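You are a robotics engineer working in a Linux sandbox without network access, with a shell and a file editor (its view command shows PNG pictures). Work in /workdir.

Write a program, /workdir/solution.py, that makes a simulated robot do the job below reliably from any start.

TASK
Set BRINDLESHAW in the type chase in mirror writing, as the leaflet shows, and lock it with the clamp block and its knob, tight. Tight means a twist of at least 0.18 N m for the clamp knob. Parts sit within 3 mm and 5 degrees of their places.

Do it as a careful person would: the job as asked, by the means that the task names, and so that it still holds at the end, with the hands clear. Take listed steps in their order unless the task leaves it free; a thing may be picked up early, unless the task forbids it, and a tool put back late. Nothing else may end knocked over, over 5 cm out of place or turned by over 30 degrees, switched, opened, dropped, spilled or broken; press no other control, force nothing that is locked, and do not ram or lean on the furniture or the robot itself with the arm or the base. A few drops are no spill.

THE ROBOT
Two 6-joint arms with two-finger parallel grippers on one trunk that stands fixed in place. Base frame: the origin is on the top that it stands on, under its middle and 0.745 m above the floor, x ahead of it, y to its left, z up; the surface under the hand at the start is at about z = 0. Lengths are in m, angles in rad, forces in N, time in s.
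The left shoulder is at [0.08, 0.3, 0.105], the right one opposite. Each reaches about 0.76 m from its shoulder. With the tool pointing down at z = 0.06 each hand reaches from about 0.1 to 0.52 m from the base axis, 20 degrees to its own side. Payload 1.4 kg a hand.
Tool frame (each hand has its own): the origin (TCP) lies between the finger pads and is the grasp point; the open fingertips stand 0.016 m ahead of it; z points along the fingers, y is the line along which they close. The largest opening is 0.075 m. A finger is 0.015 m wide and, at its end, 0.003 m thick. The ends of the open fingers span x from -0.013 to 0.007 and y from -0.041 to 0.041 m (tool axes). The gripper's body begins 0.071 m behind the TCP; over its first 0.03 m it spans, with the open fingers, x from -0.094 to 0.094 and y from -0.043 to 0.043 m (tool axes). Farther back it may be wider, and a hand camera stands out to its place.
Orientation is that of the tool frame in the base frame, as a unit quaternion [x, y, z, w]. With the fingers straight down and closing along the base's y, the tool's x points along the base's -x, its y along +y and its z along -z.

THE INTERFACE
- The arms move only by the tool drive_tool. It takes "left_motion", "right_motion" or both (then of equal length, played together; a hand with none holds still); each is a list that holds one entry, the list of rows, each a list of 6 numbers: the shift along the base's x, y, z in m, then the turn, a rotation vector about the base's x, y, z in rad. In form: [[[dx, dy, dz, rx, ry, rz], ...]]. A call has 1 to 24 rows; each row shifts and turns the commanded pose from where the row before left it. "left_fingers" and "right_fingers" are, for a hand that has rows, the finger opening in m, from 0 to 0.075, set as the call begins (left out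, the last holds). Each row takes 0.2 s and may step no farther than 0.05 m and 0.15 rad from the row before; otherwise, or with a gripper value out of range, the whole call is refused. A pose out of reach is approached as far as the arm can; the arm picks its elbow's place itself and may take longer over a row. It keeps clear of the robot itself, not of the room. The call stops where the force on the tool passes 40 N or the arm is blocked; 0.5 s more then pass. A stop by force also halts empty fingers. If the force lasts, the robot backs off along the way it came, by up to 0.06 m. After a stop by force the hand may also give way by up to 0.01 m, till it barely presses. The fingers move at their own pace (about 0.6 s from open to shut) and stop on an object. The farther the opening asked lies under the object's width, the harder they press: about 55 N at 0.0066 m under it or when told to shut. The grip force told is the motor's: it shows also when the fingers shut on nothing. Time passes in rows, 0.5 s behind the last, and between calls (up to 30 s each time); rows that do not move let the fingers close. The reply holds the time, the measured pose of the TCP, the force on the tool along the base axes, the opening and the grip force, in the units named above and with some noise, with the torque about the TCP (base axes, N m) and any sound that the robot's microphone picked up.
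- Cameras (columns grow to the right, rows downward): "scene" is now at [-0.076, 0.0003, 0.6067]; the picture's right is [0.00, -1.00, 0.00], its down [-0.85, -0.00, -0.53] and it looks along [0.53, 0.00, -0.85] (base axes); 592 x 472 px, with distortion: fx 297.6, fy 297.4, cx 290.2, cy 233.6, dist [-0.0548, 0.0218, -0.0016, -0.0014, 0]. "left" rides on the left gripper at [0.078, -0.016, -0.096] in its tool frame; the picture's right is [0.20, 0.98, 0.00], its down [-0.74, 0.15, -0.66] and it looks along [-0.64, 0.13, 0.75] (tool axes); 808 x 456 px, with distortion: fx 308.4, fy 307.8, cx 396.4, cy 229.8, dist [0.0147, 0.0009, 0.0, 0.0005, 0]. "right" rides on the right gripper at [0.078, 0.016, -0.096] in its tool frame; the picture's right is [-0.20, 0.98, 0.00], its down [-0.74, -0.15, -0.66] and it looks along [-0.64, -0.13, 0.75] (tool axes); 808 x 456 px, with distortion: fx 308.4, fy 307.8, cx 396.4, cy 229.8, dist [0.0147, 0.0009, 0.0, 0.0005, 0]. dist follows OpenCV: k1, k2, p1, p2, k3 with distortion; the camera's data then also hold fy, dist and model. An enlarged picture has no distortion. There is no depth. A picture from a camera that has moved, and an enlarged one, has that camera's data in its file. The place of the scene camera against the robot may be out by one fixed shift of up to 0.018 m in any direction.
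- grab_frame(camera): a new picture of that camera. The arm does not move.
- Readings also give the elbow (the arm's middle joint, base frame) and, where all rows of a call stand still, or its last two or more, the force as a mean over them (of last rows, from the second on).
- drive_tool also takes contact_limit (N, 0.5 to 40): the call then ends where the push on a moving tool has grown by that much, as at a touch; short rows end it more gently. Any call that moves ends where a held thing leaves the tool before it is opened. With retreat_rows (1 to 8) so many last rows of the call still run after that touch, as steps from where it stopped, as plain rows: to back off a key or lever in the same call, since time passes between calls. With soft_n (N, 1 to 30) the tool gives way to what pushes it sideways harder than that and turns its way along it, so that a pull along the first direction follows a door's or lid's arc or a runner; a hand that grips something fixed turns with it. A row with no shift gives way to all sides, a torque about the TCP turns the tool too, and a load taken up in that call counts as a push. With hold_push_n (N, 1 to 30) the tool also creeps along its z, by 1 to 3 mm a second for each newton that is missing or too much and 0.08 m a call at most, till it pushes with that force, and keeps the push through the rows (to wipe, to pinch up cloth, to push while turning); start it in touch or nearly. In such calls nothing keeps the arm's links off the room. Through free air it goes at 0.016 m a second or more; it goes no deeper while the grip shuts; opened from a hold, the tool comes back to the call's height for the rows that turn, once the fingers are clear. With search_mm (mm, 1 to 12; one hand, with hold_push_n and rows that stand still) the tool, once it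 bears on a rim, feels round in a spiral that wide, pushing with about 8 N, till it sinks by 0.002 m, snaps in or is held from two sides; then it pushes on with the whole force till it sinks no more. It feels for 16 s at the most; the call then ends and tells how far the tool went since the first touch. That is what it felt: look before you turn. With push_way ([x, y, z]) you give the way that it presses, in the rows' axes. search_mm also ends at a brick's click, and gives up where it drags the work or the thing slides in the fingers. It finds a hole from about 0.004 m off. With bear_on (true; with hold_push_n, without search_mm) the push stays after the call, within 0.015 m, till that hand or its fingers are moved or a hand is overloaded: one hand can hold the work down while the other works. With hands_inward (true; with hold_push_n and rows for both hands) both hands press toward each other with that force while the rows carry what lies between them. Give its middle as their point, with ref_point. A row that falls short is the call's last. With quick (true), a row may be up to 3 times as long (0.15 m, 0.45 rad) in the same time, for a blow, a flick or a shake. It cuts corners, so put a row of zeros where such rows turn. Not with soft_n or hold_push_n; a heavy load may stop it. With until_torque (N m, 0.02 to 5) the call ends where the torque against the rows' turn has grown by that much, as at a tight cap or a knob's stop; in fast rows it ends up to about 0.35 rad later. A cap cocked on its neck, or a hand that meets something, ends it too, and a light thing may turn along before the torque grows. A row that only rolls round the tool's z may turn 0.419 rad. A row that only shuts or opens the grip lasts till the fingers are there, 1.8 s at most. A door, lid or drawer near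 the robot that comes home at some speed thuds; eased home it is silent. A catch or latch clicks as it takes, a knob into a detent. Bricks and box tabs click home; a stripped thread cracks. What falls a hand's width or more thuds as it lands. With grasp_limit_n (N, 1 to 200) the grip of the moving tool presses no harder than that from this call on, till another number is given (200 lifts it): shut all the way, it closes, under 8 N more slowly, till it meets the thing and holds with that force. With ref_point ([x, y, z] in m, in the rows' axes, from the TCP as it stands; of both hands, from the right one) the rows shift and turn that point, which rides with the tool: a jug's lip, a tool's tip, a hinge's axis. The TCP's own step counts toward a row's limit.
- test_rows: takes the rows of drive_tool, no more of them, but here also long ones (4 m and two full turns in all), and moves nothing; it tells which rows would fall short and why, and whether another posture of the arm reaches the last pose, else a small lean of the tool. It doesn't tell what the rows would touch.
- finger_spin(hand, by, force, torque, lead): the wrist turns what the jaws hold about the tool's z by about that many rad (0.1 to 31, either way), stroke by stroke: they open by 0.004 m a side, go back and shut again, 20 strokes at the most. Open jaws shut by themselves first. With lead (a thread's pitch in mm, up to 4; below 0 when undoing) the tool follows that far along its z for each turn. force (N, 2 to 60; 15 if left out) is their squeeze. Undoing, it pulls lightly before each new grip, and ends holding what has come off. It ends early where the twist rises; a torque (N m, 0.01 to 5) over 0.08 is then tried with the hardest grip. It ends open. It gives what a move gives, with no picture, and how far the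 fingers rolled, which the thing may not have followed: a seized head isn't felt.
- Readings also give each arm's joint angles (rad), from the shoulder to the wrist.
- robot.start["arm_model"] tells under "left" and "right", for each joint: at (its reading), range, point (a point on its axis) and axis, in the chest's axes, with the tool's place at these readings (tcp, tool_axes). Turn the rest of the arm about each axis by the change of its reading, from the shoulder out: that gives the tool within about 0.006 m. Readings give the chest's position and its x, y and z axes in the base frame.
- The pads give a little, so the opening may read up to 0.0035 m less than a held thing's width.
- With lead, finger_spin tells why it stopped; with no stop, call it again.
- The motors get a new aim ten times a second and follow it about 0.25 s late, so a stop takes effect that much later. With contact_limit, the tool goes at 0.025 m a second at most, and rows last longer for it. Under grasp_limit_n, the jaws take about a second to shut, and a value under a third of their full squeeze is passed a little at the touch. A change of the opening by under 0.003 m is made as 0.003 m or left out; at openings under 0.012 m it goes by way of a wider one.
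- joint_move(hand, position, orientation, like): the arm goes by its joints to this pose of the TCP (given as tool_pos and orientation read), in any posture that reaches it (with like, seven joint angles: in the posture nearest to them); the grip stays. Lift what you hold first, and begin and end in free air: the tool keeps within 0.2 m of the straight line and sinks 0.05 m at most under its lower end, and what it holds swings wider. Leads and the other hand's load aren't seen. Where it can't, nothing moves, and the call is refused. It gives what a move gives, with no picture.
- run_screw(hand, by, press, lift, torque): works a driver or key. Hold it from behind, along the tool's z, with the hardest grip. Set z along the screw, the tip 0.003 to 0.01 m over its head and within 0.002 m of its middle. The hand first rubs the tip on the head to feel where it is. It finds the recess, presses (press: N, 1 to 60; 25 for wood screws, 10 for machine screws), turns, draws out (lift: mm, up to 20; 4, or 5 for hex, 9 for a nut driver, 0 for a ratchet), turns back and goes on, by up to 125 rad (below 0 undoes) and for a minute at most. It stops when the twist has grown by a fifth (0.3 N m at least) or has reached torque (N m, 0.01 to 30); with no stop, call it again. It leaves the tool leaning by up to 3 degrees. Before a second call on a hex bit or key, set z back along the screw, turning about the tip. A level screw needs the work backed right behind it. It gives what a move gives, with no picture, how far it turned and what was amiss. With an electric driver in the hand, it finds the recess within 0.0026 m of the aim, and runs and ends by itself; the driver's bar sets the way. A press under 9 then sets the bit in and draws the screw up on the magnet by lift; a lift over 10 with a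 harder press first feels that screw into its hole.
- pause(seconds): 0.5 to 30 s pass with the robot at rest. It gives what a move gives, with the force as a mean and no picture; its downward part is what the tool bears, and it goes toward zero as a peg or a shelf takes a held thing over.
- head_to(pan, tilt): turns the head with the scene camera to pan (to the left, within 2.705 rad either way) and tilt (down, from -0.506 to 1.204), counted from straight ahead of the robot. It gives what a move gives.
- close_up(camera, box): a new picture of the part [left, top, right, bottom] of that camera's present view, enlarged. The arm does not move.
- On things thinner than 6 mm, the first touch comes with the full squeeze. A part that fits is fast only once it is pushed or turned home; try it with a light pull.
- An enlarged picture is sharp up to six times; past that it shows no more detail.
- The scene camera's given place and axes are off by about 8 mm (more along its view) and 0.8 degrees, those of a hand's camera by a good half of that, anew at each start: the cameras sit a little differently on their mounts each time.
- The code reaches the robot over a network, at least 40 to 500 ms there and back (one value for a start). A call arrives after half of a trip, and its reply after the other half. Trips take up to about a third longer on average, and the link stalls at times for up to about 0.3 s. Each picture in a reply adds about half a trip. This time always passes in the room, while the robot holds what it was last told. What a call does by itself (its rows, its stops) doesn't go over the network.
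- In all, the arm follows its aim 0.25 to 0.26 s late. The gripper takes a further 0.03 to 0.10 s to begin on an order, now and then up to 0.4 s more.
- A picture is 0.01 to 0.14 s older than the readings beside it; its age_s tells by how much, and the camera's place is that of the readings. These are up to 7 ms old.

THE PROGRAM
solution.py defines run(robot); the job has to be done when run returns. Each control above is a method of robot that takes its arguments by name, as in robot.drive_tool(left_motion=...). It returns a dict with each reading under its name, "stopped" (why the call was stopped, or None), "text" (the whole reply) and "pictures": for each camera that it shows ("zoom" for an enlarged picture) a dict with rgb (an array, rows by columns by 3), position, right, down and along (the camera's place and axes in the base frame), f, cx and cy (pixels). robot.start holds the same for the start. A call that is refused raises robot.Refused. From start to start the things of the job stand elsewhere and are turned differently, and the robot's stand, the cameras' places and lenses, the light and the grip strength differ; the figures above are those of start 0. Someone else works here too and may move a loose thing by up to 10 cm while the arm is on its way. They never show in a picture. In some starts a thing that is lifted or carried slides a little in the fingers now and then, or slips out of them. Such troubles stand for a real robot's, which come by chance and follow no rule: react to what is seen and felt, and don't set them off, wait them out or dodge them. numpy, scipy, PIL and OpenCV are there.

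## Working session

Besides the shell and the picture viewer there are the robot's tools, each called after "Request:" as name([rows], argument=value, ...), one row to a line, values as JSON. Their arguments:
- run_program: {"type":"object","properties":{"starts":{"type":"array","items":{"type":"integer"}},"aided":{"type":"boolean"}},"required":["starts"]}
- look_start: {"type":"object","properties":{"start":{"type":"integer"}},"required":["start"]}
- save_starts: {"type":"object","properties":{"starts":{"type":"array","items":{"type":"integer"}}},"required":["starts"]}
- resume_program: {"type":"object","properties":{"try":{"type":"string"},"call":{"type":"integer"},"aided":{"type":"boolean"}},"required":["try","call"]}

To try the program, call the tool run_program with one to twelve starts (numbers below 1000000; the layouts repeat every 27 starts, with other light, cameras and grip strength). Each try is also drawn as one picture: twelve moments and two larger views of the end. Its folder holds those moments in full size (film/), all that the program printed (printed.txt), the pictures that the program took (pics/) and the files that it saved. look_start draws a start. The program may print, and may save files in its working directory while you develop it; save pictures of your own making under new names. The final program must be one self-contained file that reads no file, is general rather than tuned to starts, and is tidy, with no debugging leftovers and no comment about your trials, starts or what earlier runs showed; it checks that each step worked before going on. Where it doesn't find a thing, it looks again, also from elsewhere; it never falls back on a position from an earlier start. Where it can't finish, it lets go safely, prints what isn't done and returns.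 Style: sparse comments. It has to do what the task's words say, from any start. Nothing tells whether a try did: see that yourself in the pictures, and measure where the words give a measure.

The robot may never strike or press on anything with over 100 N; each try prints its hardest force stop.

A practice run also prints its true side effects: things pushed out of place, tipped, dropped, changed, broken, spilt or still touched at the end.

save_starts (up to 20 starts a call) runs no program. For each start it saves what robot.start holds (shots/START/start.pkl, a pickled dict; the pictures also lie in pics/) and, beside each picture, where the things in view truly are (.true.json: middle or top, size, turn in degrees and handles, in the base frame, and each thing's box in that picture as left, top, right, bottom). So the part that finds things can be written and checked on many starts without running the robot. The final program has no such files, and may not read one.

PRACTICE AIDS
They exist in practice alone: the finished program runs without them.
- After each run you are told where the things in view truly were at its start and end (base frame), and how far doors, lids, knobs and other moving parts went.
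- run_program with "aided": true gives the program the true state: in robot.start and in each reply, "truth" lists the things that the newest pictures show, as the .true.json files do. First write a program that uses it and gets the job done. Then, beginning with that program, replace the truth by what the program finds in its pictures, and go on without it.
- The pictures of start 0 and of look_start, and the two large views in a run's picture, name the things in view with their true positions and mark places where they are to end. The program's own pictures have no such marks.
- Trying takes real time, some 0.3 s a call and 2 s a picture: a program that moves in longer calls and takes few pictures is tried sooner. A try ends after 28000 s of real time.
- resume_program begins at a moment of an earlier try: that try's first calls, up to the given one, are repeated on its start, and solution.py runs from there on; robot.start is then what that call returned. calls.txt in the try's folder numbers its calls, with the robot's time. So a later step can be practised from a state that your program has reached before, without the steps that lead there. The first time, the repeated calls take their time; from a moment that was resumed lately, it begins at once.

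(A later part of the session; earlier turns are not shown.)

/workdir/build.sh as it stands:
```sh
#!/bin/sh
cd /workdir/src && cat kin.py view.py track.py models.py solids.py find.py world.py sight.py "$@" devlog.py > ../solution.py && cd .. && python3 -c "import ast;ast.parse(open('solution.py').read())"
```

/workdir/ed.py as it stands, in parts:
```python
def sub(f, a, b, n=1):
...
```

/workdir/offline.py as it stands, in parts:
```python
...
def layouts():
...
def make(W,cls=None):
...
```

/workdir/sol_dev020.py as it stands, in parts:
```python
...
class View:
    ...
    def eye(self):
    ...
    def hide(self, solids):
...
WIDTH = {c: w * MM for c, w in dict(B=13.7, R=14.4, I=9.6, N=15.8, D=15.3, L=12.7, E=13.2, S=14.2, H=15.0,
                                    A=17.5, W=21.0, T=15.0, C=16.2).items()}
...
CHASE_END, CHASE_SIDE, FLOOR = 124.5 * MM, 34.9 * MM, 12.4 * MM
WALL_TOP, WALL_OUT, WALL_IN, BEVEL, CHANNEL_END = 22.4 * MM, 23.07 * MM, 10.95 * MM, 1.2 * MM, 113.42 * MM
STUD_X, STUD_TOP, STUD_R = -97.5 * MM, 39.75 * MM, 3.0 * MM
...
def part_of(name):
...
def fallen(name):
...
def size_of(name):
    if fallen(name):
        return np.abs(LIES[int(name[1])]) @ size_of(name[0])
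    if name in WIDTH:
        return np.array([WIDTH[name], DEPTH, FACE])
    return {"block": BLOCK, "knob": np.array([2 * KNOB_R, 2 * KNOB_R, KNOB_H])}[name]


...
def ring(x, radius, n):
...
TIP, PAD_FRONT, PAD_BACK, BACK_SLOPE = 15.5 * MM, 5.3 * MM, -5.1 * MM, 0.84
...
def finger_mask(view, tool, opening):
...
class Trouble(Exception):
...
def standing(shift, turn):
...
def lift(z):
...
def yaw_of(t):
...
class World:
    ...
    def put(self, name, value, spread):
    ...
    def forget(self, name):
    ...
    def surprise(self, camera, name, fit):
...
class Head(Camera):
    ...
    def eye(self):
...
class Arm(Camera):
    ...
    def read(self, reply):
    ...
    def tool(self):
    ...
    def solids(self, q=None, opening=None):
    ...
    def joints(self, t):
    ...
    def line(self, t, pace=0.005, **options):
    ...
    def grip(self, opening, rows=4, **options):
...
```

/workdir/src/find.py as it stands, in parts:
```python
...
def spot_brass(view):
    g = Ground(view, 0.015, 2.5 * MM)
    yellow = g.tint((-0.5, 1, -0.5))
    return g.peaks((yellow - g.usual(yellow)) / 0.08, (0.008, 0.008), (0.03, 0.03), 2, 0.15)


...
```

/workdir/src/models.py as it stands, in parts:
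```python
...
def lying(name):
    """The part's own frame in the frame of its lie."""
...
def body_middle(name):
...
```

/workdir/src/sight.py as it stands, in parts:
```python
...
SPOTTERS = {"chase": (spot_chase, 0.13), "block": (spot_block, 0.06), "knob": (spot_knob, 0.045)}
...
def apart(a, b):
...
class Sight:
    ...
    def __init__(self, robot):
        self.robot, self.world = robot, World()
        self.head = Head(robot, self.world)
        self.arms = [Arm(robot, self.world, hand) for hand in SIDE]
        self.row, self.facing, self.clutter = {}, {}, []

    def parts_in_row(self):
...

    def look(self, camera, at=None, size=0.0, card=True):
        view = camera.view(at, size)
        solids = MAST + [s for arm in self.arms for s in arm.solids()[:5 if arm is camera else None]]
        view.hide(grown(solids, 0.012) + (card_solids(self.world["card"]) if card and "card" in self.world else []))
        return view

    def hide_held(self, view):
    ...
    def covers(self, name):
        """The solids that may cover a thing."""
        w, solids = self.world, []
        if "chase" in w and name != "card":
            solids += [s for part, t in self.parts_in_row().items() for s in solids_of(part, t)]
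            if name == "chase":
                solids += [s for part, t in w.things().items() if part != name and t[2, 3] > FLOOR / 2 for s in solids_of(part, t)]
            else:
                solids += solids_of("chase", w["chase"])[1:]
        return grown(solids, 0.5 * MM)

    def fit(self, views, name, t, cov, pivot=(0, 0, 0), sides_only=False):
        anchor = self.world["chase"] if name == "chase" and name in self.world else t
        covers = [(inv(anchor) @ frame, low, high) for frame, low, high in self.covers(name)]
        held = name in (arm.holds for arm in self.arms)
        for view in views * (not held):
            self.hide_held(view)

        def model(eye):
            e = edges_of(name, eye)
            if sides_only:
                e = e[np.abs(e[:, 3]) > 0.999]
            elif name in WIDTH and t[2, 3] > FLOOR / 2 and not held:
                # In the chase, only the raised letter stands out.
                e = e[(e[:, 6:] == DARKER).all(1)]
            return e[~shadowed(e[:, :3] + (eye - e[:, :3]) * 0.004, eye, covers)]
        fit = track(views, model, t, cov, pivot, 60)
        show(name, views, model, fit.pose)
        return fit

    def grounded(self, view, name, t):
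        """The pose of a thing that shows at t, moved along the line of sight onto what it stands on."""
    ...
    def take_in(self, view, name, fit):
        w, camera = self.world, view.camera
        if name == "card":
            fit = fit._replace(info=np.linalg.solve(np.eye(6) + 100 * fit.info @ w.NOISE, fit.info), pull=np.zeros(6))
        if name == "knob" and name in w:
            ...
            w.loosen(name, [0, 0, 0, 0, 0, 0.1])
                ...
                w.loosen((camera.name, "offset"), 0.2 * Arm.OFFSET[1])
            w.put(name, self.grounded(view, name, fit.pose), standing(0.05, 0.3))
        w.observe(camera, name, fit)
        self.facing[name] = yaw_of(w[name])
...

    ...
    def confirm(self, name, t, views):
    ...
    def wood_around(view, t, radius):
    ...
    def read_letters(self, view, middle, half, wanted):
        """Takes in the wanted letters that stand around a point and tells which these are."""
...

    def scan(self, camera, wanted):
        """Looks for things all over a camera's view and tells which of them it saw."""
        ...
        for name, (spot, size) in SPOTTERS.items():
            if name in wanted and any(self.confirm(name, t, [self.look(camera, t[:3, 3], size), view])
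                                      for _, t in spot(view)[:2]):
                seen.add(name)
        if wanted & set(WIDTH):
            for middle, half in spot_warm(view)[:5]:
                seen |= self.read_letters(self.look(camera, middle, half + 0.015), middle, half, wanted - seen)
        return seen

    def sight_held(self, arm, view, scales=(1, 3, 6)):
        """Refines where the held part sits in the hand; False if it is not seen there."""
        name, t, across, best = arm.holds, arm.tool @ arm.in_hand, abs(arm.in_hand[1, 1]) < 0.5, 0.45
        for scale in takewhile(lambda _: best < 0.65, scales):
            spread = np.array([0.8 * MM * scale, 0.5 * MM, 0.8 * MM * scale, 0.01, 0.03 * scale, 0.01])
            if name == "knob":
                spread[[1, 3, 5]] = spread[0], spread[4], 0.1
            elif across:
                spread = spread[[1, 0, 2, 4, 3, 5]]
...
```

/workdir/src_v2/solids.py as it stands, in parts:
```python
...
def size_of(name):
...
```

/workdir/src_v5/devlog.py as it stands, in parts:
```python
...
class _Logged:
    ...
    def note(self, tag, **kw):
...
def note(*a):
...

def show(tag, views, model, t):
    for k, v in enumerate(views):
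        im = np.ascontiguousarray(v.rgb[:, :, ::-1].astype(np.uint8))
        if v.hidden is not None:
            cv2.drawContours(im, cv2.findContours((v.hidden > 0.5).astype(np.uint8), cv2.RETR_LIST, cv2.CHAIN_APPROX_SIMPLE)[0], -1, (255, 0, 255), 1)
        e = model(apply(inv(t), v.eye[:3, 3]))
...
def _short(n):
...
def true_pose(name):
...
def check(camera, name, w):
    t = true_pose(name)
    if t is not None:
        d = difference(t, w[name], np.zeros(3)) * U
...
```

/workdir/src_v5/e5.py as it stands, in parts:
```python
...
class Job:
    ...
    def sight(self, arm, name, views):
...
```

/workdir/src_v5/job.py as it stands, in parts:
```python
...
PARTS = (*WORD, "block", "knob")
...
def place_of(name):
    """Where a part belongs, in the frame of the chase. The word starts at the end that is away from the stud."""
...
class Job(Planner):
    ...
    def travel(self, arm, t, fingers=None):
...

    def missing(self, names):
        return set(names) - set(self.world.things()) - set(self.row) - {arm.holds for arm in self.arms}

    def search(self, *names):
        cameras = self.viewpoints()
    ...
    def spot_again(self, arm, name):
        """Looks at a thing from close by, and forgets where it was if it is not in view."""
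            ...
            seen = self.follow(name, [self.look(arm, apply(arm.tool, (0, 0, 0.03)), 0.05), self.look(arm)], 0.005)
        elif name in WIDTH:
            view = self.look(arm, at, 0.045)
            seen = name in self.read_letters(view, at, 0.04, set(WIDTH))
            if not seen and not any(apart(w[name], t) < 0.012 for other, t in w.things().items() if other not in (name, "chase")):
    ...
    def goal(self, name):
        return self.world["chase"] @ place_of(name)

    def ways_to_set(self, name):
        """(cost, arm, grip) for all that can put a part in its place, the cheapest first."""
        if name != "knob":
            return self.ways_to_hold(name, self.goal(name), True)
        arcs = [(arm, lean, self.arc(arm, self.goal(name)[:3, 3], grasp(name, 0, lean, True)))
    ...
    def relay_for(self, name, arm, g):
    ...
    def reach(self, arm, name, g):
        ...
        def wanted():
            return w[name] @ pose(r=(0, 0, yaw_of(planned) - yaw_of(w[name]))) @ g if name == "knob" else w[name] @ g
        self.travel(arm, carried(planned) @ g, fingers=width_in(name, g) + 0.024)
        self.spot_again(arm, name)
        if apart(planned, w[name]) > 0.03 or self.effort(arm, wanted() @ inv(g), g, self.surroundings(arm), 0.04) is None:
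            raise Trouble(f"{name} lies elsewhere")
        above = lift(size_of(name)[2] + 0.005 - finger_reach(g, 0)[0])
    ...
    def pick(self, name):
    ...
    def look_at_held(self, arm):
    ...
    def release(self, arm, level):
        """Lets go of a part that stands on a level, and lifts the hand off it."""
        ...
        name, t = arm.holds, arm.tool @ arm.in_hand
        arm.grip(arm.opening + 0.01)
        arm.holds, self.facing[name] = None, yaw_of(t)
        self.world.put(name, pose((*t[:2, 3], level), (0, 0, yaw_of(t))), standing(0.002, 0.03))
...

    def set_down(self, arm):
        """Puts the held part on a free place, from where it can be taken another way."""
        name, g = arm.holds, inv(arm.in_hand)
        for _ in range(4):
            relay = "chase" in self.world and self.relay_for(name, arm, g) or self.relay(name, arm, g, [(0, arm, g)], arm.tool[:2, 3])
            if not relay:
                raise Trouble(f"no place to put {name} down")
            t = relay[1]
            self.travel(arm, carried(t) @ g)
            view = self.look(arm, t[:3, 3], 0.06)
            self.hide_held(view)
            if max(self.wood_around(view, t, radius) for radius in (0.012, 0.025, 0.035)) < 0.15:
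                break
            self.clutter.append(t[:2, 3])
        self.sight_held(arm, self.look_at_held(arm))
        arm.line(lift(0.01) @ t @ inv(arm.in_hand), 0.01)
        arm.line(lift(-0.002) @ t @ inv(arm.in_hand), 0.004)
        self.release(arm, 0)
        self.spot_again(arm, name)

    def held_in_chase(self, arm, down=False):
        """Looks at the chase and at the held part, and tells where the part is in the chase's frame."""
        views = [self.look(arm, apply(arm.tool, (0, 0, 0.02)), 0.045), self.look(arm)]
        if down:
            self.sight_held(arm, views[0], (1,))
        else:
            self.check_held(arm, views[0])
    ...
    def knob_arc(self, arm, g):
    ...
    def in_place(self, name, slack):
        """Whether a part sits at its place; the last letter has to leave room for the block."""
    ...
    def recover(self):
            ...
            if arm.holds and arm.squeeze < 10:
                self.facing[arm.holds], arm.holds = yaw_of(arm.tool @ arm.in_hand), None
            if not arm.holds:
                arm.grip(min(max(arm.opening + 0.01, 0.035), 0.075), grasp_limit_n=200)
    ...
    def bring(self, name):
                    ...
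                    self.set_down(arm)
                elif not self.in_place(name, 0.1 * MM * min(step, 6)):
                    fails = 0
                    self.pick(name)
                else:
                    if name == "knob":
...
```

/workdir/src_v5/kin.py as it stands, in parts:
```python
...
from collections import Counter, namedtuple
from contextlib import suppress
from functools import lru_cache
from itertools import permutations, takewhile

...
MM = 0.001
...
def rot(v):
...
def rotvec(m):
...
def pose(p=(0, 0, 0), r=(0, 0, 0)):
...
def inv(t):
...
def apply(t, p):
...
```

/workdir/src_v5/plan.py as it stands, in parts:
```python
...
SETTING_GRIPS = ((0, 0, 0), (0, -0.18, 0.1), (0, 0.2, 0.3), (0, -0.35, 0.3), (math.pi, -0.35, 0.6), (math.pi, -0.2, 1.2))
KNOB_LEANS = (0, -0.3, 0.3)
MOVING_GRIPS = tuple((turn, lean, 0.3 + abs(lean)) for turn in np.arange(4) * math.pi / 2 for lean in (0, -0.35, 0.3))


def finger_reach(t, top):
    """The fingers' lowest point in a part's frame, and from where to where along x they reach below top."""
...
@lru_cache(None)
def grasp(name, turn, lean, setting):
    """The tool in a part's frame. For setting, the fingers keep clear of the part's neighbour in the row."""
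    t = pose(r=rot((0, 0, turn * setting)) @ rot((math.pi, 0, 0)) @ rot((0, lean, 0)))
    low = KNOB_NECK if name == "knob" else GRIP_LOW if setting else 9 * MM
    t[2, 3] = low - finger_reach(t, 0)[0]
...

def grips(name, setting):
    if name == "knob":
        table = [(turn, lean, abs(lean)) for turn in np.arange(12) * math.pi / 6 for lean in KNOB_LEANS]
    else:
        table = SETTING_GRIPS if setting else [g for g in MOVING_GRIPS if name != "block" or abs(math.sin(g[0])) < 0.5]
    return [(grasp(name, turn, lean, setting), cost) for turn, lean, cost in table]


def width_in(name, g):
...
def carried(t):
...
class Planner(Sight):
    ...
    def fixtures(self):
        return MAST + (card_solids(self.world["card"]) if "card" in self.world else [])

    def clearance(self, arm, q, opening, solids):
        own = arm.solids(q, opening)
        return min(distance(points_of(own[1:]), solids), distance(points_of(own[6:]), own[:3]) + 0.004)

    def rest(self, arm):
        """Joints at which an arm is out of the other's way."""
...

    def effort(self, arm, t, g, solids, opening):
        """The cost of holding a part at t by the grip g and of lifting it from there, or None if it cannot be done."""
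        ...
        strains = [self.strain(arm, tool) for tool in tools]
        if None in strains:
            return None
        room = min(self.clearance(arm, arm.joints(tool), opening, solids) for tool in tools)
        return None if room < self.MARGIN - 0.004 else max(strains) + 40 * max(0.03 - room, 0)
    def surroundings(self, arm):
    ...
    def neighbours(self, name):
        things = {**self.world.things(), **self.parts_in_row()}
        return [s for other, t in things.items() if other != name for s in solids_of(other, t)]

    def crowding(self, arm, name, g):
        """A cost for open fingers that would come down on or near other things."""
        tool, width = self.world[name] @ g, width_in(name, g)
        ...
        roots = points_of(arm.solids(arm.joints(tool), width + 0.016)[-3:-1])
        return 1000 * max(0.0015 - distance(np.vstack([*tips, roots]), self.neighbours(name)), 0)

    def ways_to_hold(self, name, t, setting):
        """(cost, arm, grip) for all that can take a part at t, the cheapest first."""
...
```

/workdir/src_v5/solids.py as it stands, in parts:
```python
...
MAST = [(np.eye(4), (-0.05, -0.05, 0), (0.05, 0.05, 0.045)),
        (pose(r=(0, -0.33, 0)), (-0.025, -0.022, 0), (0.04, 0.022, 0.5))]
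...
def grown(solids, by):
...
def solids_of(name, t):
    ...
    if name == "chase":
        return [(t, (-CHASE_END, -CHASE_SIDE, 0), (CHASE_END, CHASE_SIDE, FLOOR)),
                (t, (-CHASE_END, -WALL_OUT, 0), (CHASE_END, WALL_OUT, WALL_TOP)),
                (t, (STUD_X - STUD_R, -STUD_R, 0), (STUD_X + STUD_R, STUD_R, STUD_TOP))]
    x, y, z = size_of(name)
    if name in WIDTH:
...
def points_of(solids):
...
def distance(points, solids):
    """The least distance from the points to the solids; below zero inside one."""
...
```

View /workdir/v/a.png

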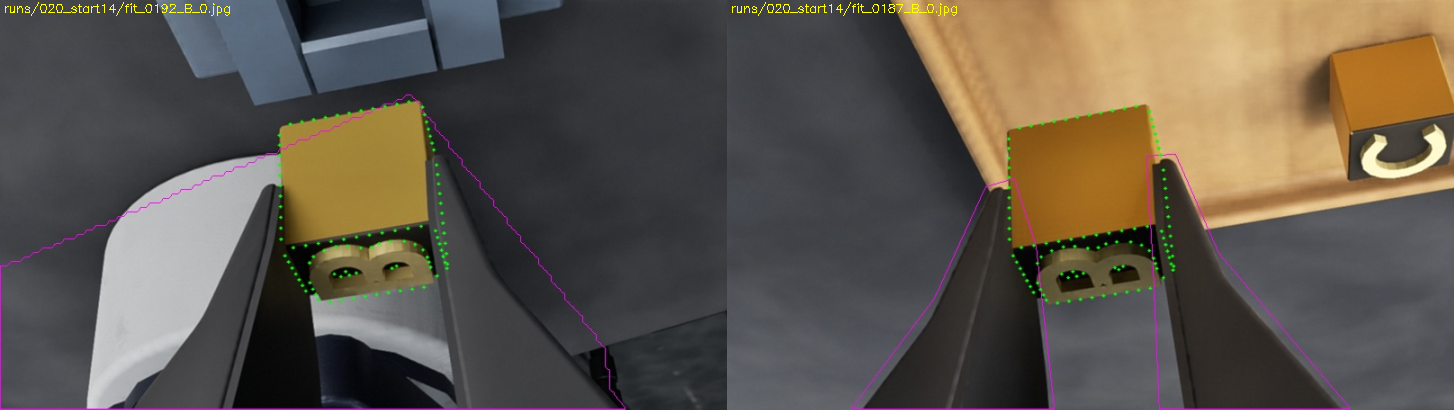

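```bash
cd /workdir && python3 - <<'E'
from ed import sub
sub('kin.py','from contextlib import suppress\n','from contextlib import suppress\nfrom copy import copy\n')
# solids
sub('solids.py','''        return [(t, (-CHASE_END, -CHASE_SIDE, 0), (CHASE_END, CHASE_SIDE, FLOOR)),
                (t, (-CHASE_END, -WALL_OUT, 0), (CHASE_END, WALL_OUT, WALL_TOP)),
                (t, (STUD_X - STUD_R, -STUD_R, 0), (STUD_X + STUD_R, STUD_R, STUD_TOP))]
''','''        walls = [(t @ pose(r=(0, 0, a)), low, (CHASE_END, WALL_OUT, WALL_TOP)) for a in (0, math.pi)
                 for low in ((-CHASE_END, WALL_IN, 0), (CHANNEL_END, -WALL_OUT, 0))]
        return [(t, (-CHASE_END, -CHASE_SIDE, 0), (CHASE_END, CHASE_SIDE, FLOOR)), *walls,
                (t, (STUD_X - STUD_R, -STUD_R, 0), (STUD_X + STUD_R, STUD_R, STUD_TOP))]
''')
sub('find.py','(0.008, 0.008), (0.03, 0.03), 2, 0.15)','(0.008, 0.008), (0.03, 0.03), 2, 0.2)')
# sight
sub('sight.py','''        self.row, self.facing, self.clutter = {}, {}, []
''','''        self.row, self.facing, self.clutter, self.dropped = {}, {}, [], set()

    def missing(self, names):
        known = [*self.world.things(), *self.row, *(arm.holds for arm in self.arms if arm.holds)]
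        return set(names) - {part_of(name) for name in known}

    def known_as(self, part):
        return next((name for name in self.world.things() if part_of(name) == part), None)
''')
sub('sight.py','''            else:
                solids += solids_of("chase", w["chase"])[1:]
''','''            else:
                solids += solids_of("chase", w["chase"])[1:]
                if not fallen(name):
                    solids.append((w["chase"], (-CHASE_END, -WALL_IN, 0), (CHASE_END, WALL_IN, WALL_TOP)))
''')
sub('sight.py','''    def fit(self, views, name, t, cov, pivot=(0, 0, 0), sides_only=False):''','''    def fit(self, views, name, t, cov, pivot=(0, 0, 0), sides_only=False):''')
sub('sight.py','''            w.put(name, self.grounded(view, name, fit.pose), standing(0.05, 0.3))
''','''            w.forget(self.known_as(part_of(name)))
            w.put(name, self.grounded(view, name, fit.pose), standing(0.05, 0.3))
            if (fallen(name) or fit.pose[2, 2] < 0.99) and w.surprise(camera, name, fit) > 40:
                note("ASKEW", name, round(w.surprise(camera, name, fit)), rotvec(fit.pose) * 57.3, fit.pose[:3, 3] * 1e3)
                w.put(name, fit.pose, np.repeat((0.05, 0.3), 3))
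''')
sub('sight.py','''    def scan(self, camera, wanted):''','''    def best_lie(self, view, starts, shift, tilt, turn):
        """(score, name, fit) for the best of some guesses (name, pose of the body's middle) at how a part lies."""
        found = []
        for name, middle in starts:
            ray = apply(inv(middle), view.eye[:3, 3])
            ray = np.r_[3 * shift * ray / np.linalg.norm(ray), 0, 0, 0]
            cov = np.diag([shift, shift, shift, tilt, tilt, turn]) ** 2 + np.outer(ray, ray)
            fit = self.fit([view], name, middle @ pose(-body_middle(name)), cov, body_middle(name))
            # The lie that is believed so far is given up only for a clearly better one.
            kept = name in self.world and (inv(self.world[name]) @ fit.pose)[0, 0] > 0.9
            found.append((fit.count * (fit.support - 0.5) + 3 * kept - 5 * (fit.pose[2, 2] < 0.99), name, fit))
        return max(found, key=lambda f: f[0])

    def find_fallen(self, camera, part, at):
        """Looks for a part that may lie any way up around a point, and tells the name it then goes by."""
        view, found = self.look(camera, at, 0.035 + size_of(part)[0] / 2), []
        if part in WIDTH and part in self.read_letters(view, at, 0.02, set(WIDTH)):
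            return part
        for tilts, spread in (([(0, 0)], 0.025), (ring(0, 0.45, 5), 0.15)):
            for lies, turns in (("02", 12), ("4135", 6)):
                _, name, fit = self.best_lie(view, [(part + lies[0], pose(at, (*tilt, 0)) @ pose(r=(0, 0, k * math.pi / 6)))
                                                    for k in range(turns) for tilt in tilts], 3 * MM, spread, 0.18)
                found.append(self.best_lie(view, [(part + lie, fit.pose @ pose(body_middle(name), (0, 0, k * math.pi / 2)))
                                                  for lie in lies for k in range(4)], 0.8 * MM, 0.015, 0.03))
            _, name, fit = max(found, key=lambda f: f[0])
            if fit.support > 0.75:
                break
        t = fit.pose @ lying(name)
        name = max((part + lie for lie in "012345"), key=lambda name: (t @ inv(lying(name)))[2, 2])
        t, name = t @ inv(lying(name)), name.rstrip("5")
        fit = self.fit([view], name, t, np.diag(np.repeat((0.5 * MM, 0.01), 3)) ** 2)
        note("FALLEN", camera.name, name, [round(f[0]) for f in found].__repr__(), round(fit.support, 2), fit.count, t[:3, 3] * 1e3, rotvec(t) * 57.3)
        others = [t for other, t in {**self.world.things(), **self.parts_in_row()}.items() if other in WIDTH and other != part]
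        if fit.support < 0.66 or fit.count < 40 or any(apart(t, other) < 0.011 for other in others):
            return None
        self.take_in(view, name, fit)
        return name

    def scan(self, camera, wanted):''')
sub('sight.py','''            if name in wanted and any(self.confirm(name, t, [self.look(camera, t[:3, 3], size), view])
                                      for _, t in spot(view)[:2]):
''','''            if name in wanted - self.dropped and any(self.confirm(name, t, [self.look(camera, t[:3, 3], size), view])
                                                     for _, t in spot(view)[:2]):
''')
sub('sight.py','''half + 0.015), middle, half, wanted - seen)
        return seen
''','''half + 0.015), middle, half, wanted - seen)
        view.hide(grown([s for name, t in {**self.world.things(), **self.parts_in_row()}.items() if name in WIDTH
                         for s in solids_of(name, t)], 3 * MM))
        for part in self.missing(wanted) & (self.dropped | WIDTH.keys() & self.facing.keys()):
            spot = SPOTTERS[part][0] if part in SPOTTERS else spot_brass
            if any(self.find_fallen(camera, part, apply(t, (0, 0, 0.015))) for _, t in spot(view)):
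                seen.add(part)
        return seen
''')
sub('sight.py','''        for scale in takewhile(lambda _: best < 0.65, scales):
''','''        view = copy(view)
        view.hidden = finger_mask(view, arm.tool, arm.opening)
        for scale in takewhile(lambda _: best < 0.65, scales):
''')
# plan
sub('plan.py','''KNOB_LEANS = (0, -0.3, 0.3)
''','''KNOB_LEANS = (0, -0.3, 0.3)
# The hand leans this far to take a fallen part, and as far the other way to put it down; its weight does the rest.
RIGHTING = 0.63
''')
sub('plan.py','''def grasp(name, turn, lean, setting):''','''def grasp(name, turn, lean, setting, height=0.4):''')
sub('plan.py','''GRIP_LOW if setting else 9 * MM''','''GRIP_LOW if setting else height * size_of(name)[2]''')
sub('plan.py','''def grips(name, setting):
    if name == "knob":
        table = [(turn, lean, abs(lean)) for turn in np.arange(12) * math.pi / 6 for lean in KNOB_LEANS]
    else:
        table = SETTING_GRIPS if setting else [g for g in MOVING_GRIPS if name != "block" or abs(math.sin(g[0])) < 0.5]
    return [(grasp(name, turn, lean, setting), cost) for turn, lean, cost in table]
''','''def righting_grasp(name, turn):
    t = pose(r=rot((0, 0, turn)) @ rot((math.pi, 0, 0)) @ rot((0, -RIGHTING * math.cos(turn), 0)))
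    t[2, 3] = max(size_of(name)[2] / 2 - 6 * MM, 2.5 * MM) - finger_reach(t, 0)[0]
    t[0, 3] = -apply(t, (0, 0, TIP))[0] - 2 * MM
    return t


def righted(name, g):
    """What a part held by the grip g is when it has been put down, and its frame in the one that it comes to rest in."""
    if not fallen(name) or g[0, 2] > -0.45:
        return name, np.eye(4)
    (x, _, z), lie = size_of(name), int(name[-1])
    tipped = pose((z / 2, 0, 0), (0, max(math.asin(g[0, 2]) - RIGHTING, -math.pi / 2), 0)) @ pose((x / 2, 0, 0))
    return (part_of(name) + "1", tipped) if lie == 4 else (part_of(name), pose(r=(0, 0, -lie * math.pi / 2)) @ tipped)


def grips(name, setting):
    if name == "knob":
        return [(grasp(name, turn, lean, setting), abs(lean)) for turn in np.arange(12) * math.pi / 6 for lean in KNOB_LEANS]
    if setting:
        return [(grasp(name, turn, lean, True), cost) for turn, lean, cost in SETTING_GRIPS]
    return [(g, cost + 2 * (height - 0.4)) for turn, lean, cost in MOVING_GRIPS for height in (0.4, 0.68)[:1 + fallen(name)]
            if width_in(name, g := grasp(name, turn, lean, False, height)) < 0.04]
''')
sub('plan.py','''        return MAST + (card_solids''','''        return grown(MAST, 0.014) + (card_solids''')
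sub('plan.py','''distance(points_of(own[6:]), own[:3]) + 0.004)''','''distance(points_of(own[6:]), own[:3]) - 0.002)''')
sub('plan.py','''        if None in strains:
            return None
''','''        if None in strains or tools[0][2, 2] > -math.cos(0.5) and self.brushes(arm, tools[0], opening):
            return None
''')
sub('plan.py','''    def effort(self''','''    def brushes(self, arm, tool, opening):
        """Whether a hand that leans far over would touch the top, a tray or a standing thing."""
        things = [s for name, t in self.all_things().items() if not fallen(name) for s in solids_of(name, t)]
        points = np.vstack([points_of(things), *[(*xy, 0.012) for xy in self.clutter]])
        return (tool[2, 2] > -math.cos(RIGHTING + 0.06)
                or distance(points, arm.solids(arm.joints(tool), opening)[5:]) < 0.007)

    def effort(self''')
sub('plan.py','''        things = {**self.world.things(), **self.parts_in_row()}
        return [s for other, t in things.items() if other != name for s in solids_of(other, t)]
''','''        return [s for other, t in self.all_things().items() if other != name for s in solids_of(other, t)]
''')
sub('plan.py','''        """A cost for open fingers that would come down on or near other things."""''','''        """A cost for open fingers that would come down askew, or on or near other things."""''')
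sub('plan.py','''        return 1000 * max(0.0015 - distance(np.vstack([*tips, roots]), self.neighbours(name)), 0)
''','''        room = min(distance(np.vstack([*tips, roots]), self.neighbours(name)), np.min(tips, (0, 1))[2])
        return 1000 * max(0.0015 - room, 0) + 4 * abs(tool[2, 1])
''')
sub('sight.py','''    def look(self, camera''','''    def all_things(self):
        return {**self.world.things(), **self.parts_in_row()}

    def look(self, camera''')
s=open('src/sight.py').read()
s=s.replace('in {**self.world.things(), **self.parts_in_row()}.items()','in self.all_things().items()')
open('src/sight.py','w').write(s)
# job
sub('job.py','''    def missing(self, names):
        return set(names) - set(self.world.things()) - set(self.row) - {arm.holds for arm in self.arms}

''','')
sub('job.py','''        elif name in WIDTH:
            view = self.look(arm, at, 0.045)
''','''        elif fallen(name) or name in self.dropped - WIDTH.keys():
            seen = self.find_fallen(arm, part_of(name), apply(w[name], size_of(name) * (0, 0, 0.5)))
            if seen and seen != name:
                raise Trouble(f"{part_of(name)} lies another way up")
        elif name in WIDTH:
            view = self.look(arm, at, 0.045)
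''')
sub('job.py','''        return self.world["chase"] @ place_of(name)
''','''        return self.world["chase"] @ place_of(part_of(name))
''')
sub('job.py','''        """(cost, arm, grip) for all that can put a part in its place, the cheapest first."""
        if name != "knob":
''','''        """(cost, arm, grip) for all that can put a part in its place, or right a fallen one, the cheapest first."""
        if fallen(name):
            return [(cost, arm, righting_grasp(name, turn)) for turn, cost in ((math.pi, 0), (0, 0.3)) for arm in self.arms]
        if name != "knob":
''')
sub('job.py','''        self.travel(arm, carried(planned) @ g, fingers=width_in(name, g) + 0.024)
        self.spot_again(arm, name)
        if apart(planned, w[name]) > 0.03 or self.effort(arm, wanted() @ inv(g), g, self.surroundings(arm), 0.04) is None:
''','''        self.travel(arm, carried(planned) @ g, fingers=min(width_in(name, g) + 0.024, 0.075))
        self.spot_again(arm, name)
        if (apart(planned, w[name]) > 0.03 or np.linalg.norm(rotvec(inv(arm.tool) @ wanted())) > 0.5
                or self.effort(arm, wanted() @ inv(g), g, self.surroundings(arm), 0.04) is None):
''')
sub('job.py','''        arm.grip(arm.opening + 0.01)
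''','''        arm.grip(min(arm.opening + 0.01, 0.075))
''')
s=open('src/job.py').read()
a=s.index('    def set_down('); b=s.index('    def held_in_chase')
s=s[:a]+'''    def set_down(self, arm):
        """Puts the held part on a free place, from where it can be taken another way."""
        name, tipped = righted(arm.holds, inv(arm.in_hand))
        g = tipped @ inv(arm.in_hand)
        for _ in range(4):
            relay = "chase" in self.world and self.relay_for(name, arm, g) or self.relay(name, arm, g, [(0, arm, g)], arm.tool[:2, 3])
            if not relay:
                raise Trouble(f"no place to put {name} down")
            t = relay[1]
            # The place counts as taken unless all goes well there.
            self.clutter.append(t[:2, 3])
            self.travel(arm, carried(t) @ g)
            view = self.look(arm, t[:3, 3], 0.06)
            self.hide_held(view)
            if max(self.wood_around(view, t, radius) for radius in (0.012, 0.025, 0.035)) < 0.15:
                break
        self.sight_held(arm, self.look_at_held(arm))
        down = t @ tipped @ inv(arm.in_hand)
        arm.line(lift(0.01) @ down, 0.01)
        arm.line(lift(-0.002) @ down, 0.004)
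        self.clutter.pop()
        arm.holds, arm.in_hand = name, arm.in_hand @ inv(tipped)
        self.release(arm, 0)
        self.spot_again(arm, name)

'''+s[b:]
open('src/job.py','w').write(s)
sub('job.py','''        if name == "knob":
            return abs(g[2, 1]) < 0.1 and self.knob_arc(arm, g) is not None
''','''        if fallen(name):
            return False
        if name == "knob":
            return abs(g[2, 1]) < 0.1 and self.knob_arc(arm, g) is not None
''')
sub('job.py','''                self.facing[arm.holds], arm.holds = yaw_of(arm.tool @ arm.in_hand), None
''','''                self.dropped.add(part_of(arm.holds))
                self.facing[arm.holds], arm.holds = yaw_of(arm.tool @ arm.in_hand), None
''')
sub('job.py','''                elif not self.in_place(name, 0.1 * MM * min(step, 6)):
                    fails = 0
                    self.pick(name)
''','''                elif name not in w or not self.in_place(name, 0.1 * MM * min(step, 6)):
                    fails = 0
                    self.pick(self.known_as(name))
''')
sub('devlog.py','''    t = true_pose(name)
    if t is not None:''','''    t = true_pose(part_of(name))
    if fallen(name):
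        tr = [v for n, v in LOG.truth.items() if _short(n) == part_of(name)]
        note("   truth", name, apply(w[name], size_of(name) * (0, 0, 0.5)) * 1e3, rotvec(w[name]) * 57.3, tr and (tr[0]["centre"], tr[0].get("tilt"), tr[0]["yaw"], tr[0]["foot_top_z"]).__repr__())
    elif t is not None:''')
sub('devlog.py','''def show(tag, views, model, t):
''','''def show(tag, views, model, t):
    import sys
    if sys._getframe(2).f_code.co_name == "best_lie":
        return
''')
E
./build.sh plan.py job.py; cat > an48.py <<'E'
exec(open('offline.py').read())
t0=time.time()
for s,W in layouts().items():
    j=make(W); line=''
    for c in PARTS:
        if c not in W: line+='  ? '; continue
        ws=j.ways_to_set(c)
        line+=f' {ws[0][0]:.1f}' if ws else ' NONE'
        fs=j.ways_to_hold(c,W[c],False)
        line+=f'/{fs[0][0]:.1f}' if fs else '/NONE'
    print(s,line)
E
OMP_NUM_THREADS=1 python3 an48.py
```

```text
0  0.0/0.3 0.0/0.3 0.0/0.3 0.0/0.3 0.1/0.3 0.1/0.3 0.1/0.3 0.1/0.3 0.1/0.3 0.3/0.3 0.3/0.3 1.4/0.6 1.1/0.0
1  0.6/0.3 0.6/0.3 0.6/0.3 0.6/0.3 0.6/0.3 0.5/0.3 0.4/0.3 0.3/0.3 0.2/0.3 0.0/0.3 0.0/0.3 0.0/0.9 0.3/0.0
2  0.6/0.3 0.6/0.5 0.6/0.3 0.6/0.3 0.6/0.3 0.6/0.3 0.6/0.3 0.6/0.3 0.6/0.3 0.6/0.3 0.6/0.3 0.3/NONE 0.2/0.0
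3  0.0/0.3 0.0/0.3 0.0/0.3 0.0/0.3 0.0/0.3 0.0/0.3 0.0/0.3 0.0/0.3 0.0/0.3 0.0/0.3 0.0/0.3 0.1/0.3 0.3/0.0
4  0.0/0.3 0.0/0.3 0.0/0.3 0.0/0.3 0.0/0.3 0.0/0.3 0.0/0.3 0.0/0.4 0.0/0.3 0.0/0.3 0.1/0.3 0.1/0.3 0.2/0.0
5  NONE/0.3 1.1/0.3 0.5/0.3 0.3/0.3 0.3/0.3 0.0/0.3 0.0/0.3 0.0/0.3 0.0/0.3 0.0/0.3 0.0/0.3 0.0/0.3 0.2/NONE
6  0.6/0.3 0.6/0.3 0.3/0.3 0.3/0.3 0.0/0.3 0.0/0.3 0.0/0.3 0.0/0.3 0.0/0.3 0.0/0.3 0.0/0.3 0.0/0.3 0.2/0.4
7  0.2/0.6 0.3/0.3 0.3/0.3 0.3/0.6 0.5/0.3 0.6/0.3 0.6/0.3 0.4/0.3 0.3/0.3 0.2/0.3 0.0/0.3 0.0/0.4 0.4/0.0
8  0.6/0.3 0.3/0.3 0.0/0.3 0.0/0.3 0.0/0.3 0.0/0.3 0.0/0.3 0.0/0.3 0.0/0.3 0.0/0.3 0.0/0.3 0.0/0.6 0.2/0.0
9  0.0/0.3 0.0/0.3 0.0/0.3 0.0/0.3 0.0/0.3 0.0/0.3 0.0/0.3 0.1/0.3 0.1/0.3 0.1/0.3 0.1/0.5 0.1/0.3 0.5/0.0
11  0.1/0.3 0.1/0.3 0.1/0.3 0.1/0.3 0.3/0.3 0.3/0.3 0.3/0.3 0.3/0.3 0.1/0.3 0.0/0.3 0.0/0.3 0.0/0.3 0.4/0.0
12  0.0/0.3 0.1/0.3 0.1/0.3 0.1/0.4 0.1/0.3 0.1/0.3 0.2/0.3 0.3/0.3 0.3/0.3 0.3/0.3 0.0/0.3 0.0/0.3 0.9/0.0
13  0.5/0.3 0.4/0.3 0.3/0.3 0.3/0.3 0.2/0.3 0.2/0.3 0.2/0.3 0.1/0.3 0.1/0.3 0.1/0.3 0.4/0.3 0.3/0.3 0.8/0.0
14  1.0/0.3 0.6/0.3 0.3/0.3 0.3/0.3 0.0/0.3 0.0/0.3 0.0/0.3 0.0/0.3 0.0/0.3 0.0/0.3 0.0/0.3 0.0/0.3 0.2/0.0
15  0.3/0.3 0.2/0.3 0.1/0.3 0.1/0.3 0.0/0.3 0.0/0.3 0.0/0.3 0.0/0.3 0.1/0.3 0.1/0.3 0.1/0.3 0.3/0.6 0.5/0.0
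16  0.0/0.3 0.0/0.3 0.0/0.3 0.0/0.3 0.0/0.3 0.0/0.3 0.0/0.3 0.0/0.3 0.0/0.3 0.0/0.3 0.0/0.3 0.0/0.7 0.2/0.3
17  0.0/0.3 0.0/0.3 0.0/0.3 0.0/0.3 0.0/0.3 0.0/0.3 0.0/0.3 0.0/0.3 0.0/0.3 0.0/0.3 0.1/0.3 0.1/0.3 0.2/0.7
18  0.0/0.3 0.0/0.5 0.0/0.3 0.0/0.3 0.0/0.3 0.0/0.3 0.0/0.3 0.0/0.6 0.0/0.3 0.0/0.3 0.0/0.3 0.0/0.5 0.2/NONE
19  NONE/0.3 NONE/0.6 NONE/0.3 NONE/0.3 0.8/0.3 1.0/0.3 0.7/0.3 0.3/0.3 0.0/0.5 0.0/0.3 0.0/0.3 0.0/NONE 0.2/0.0
```

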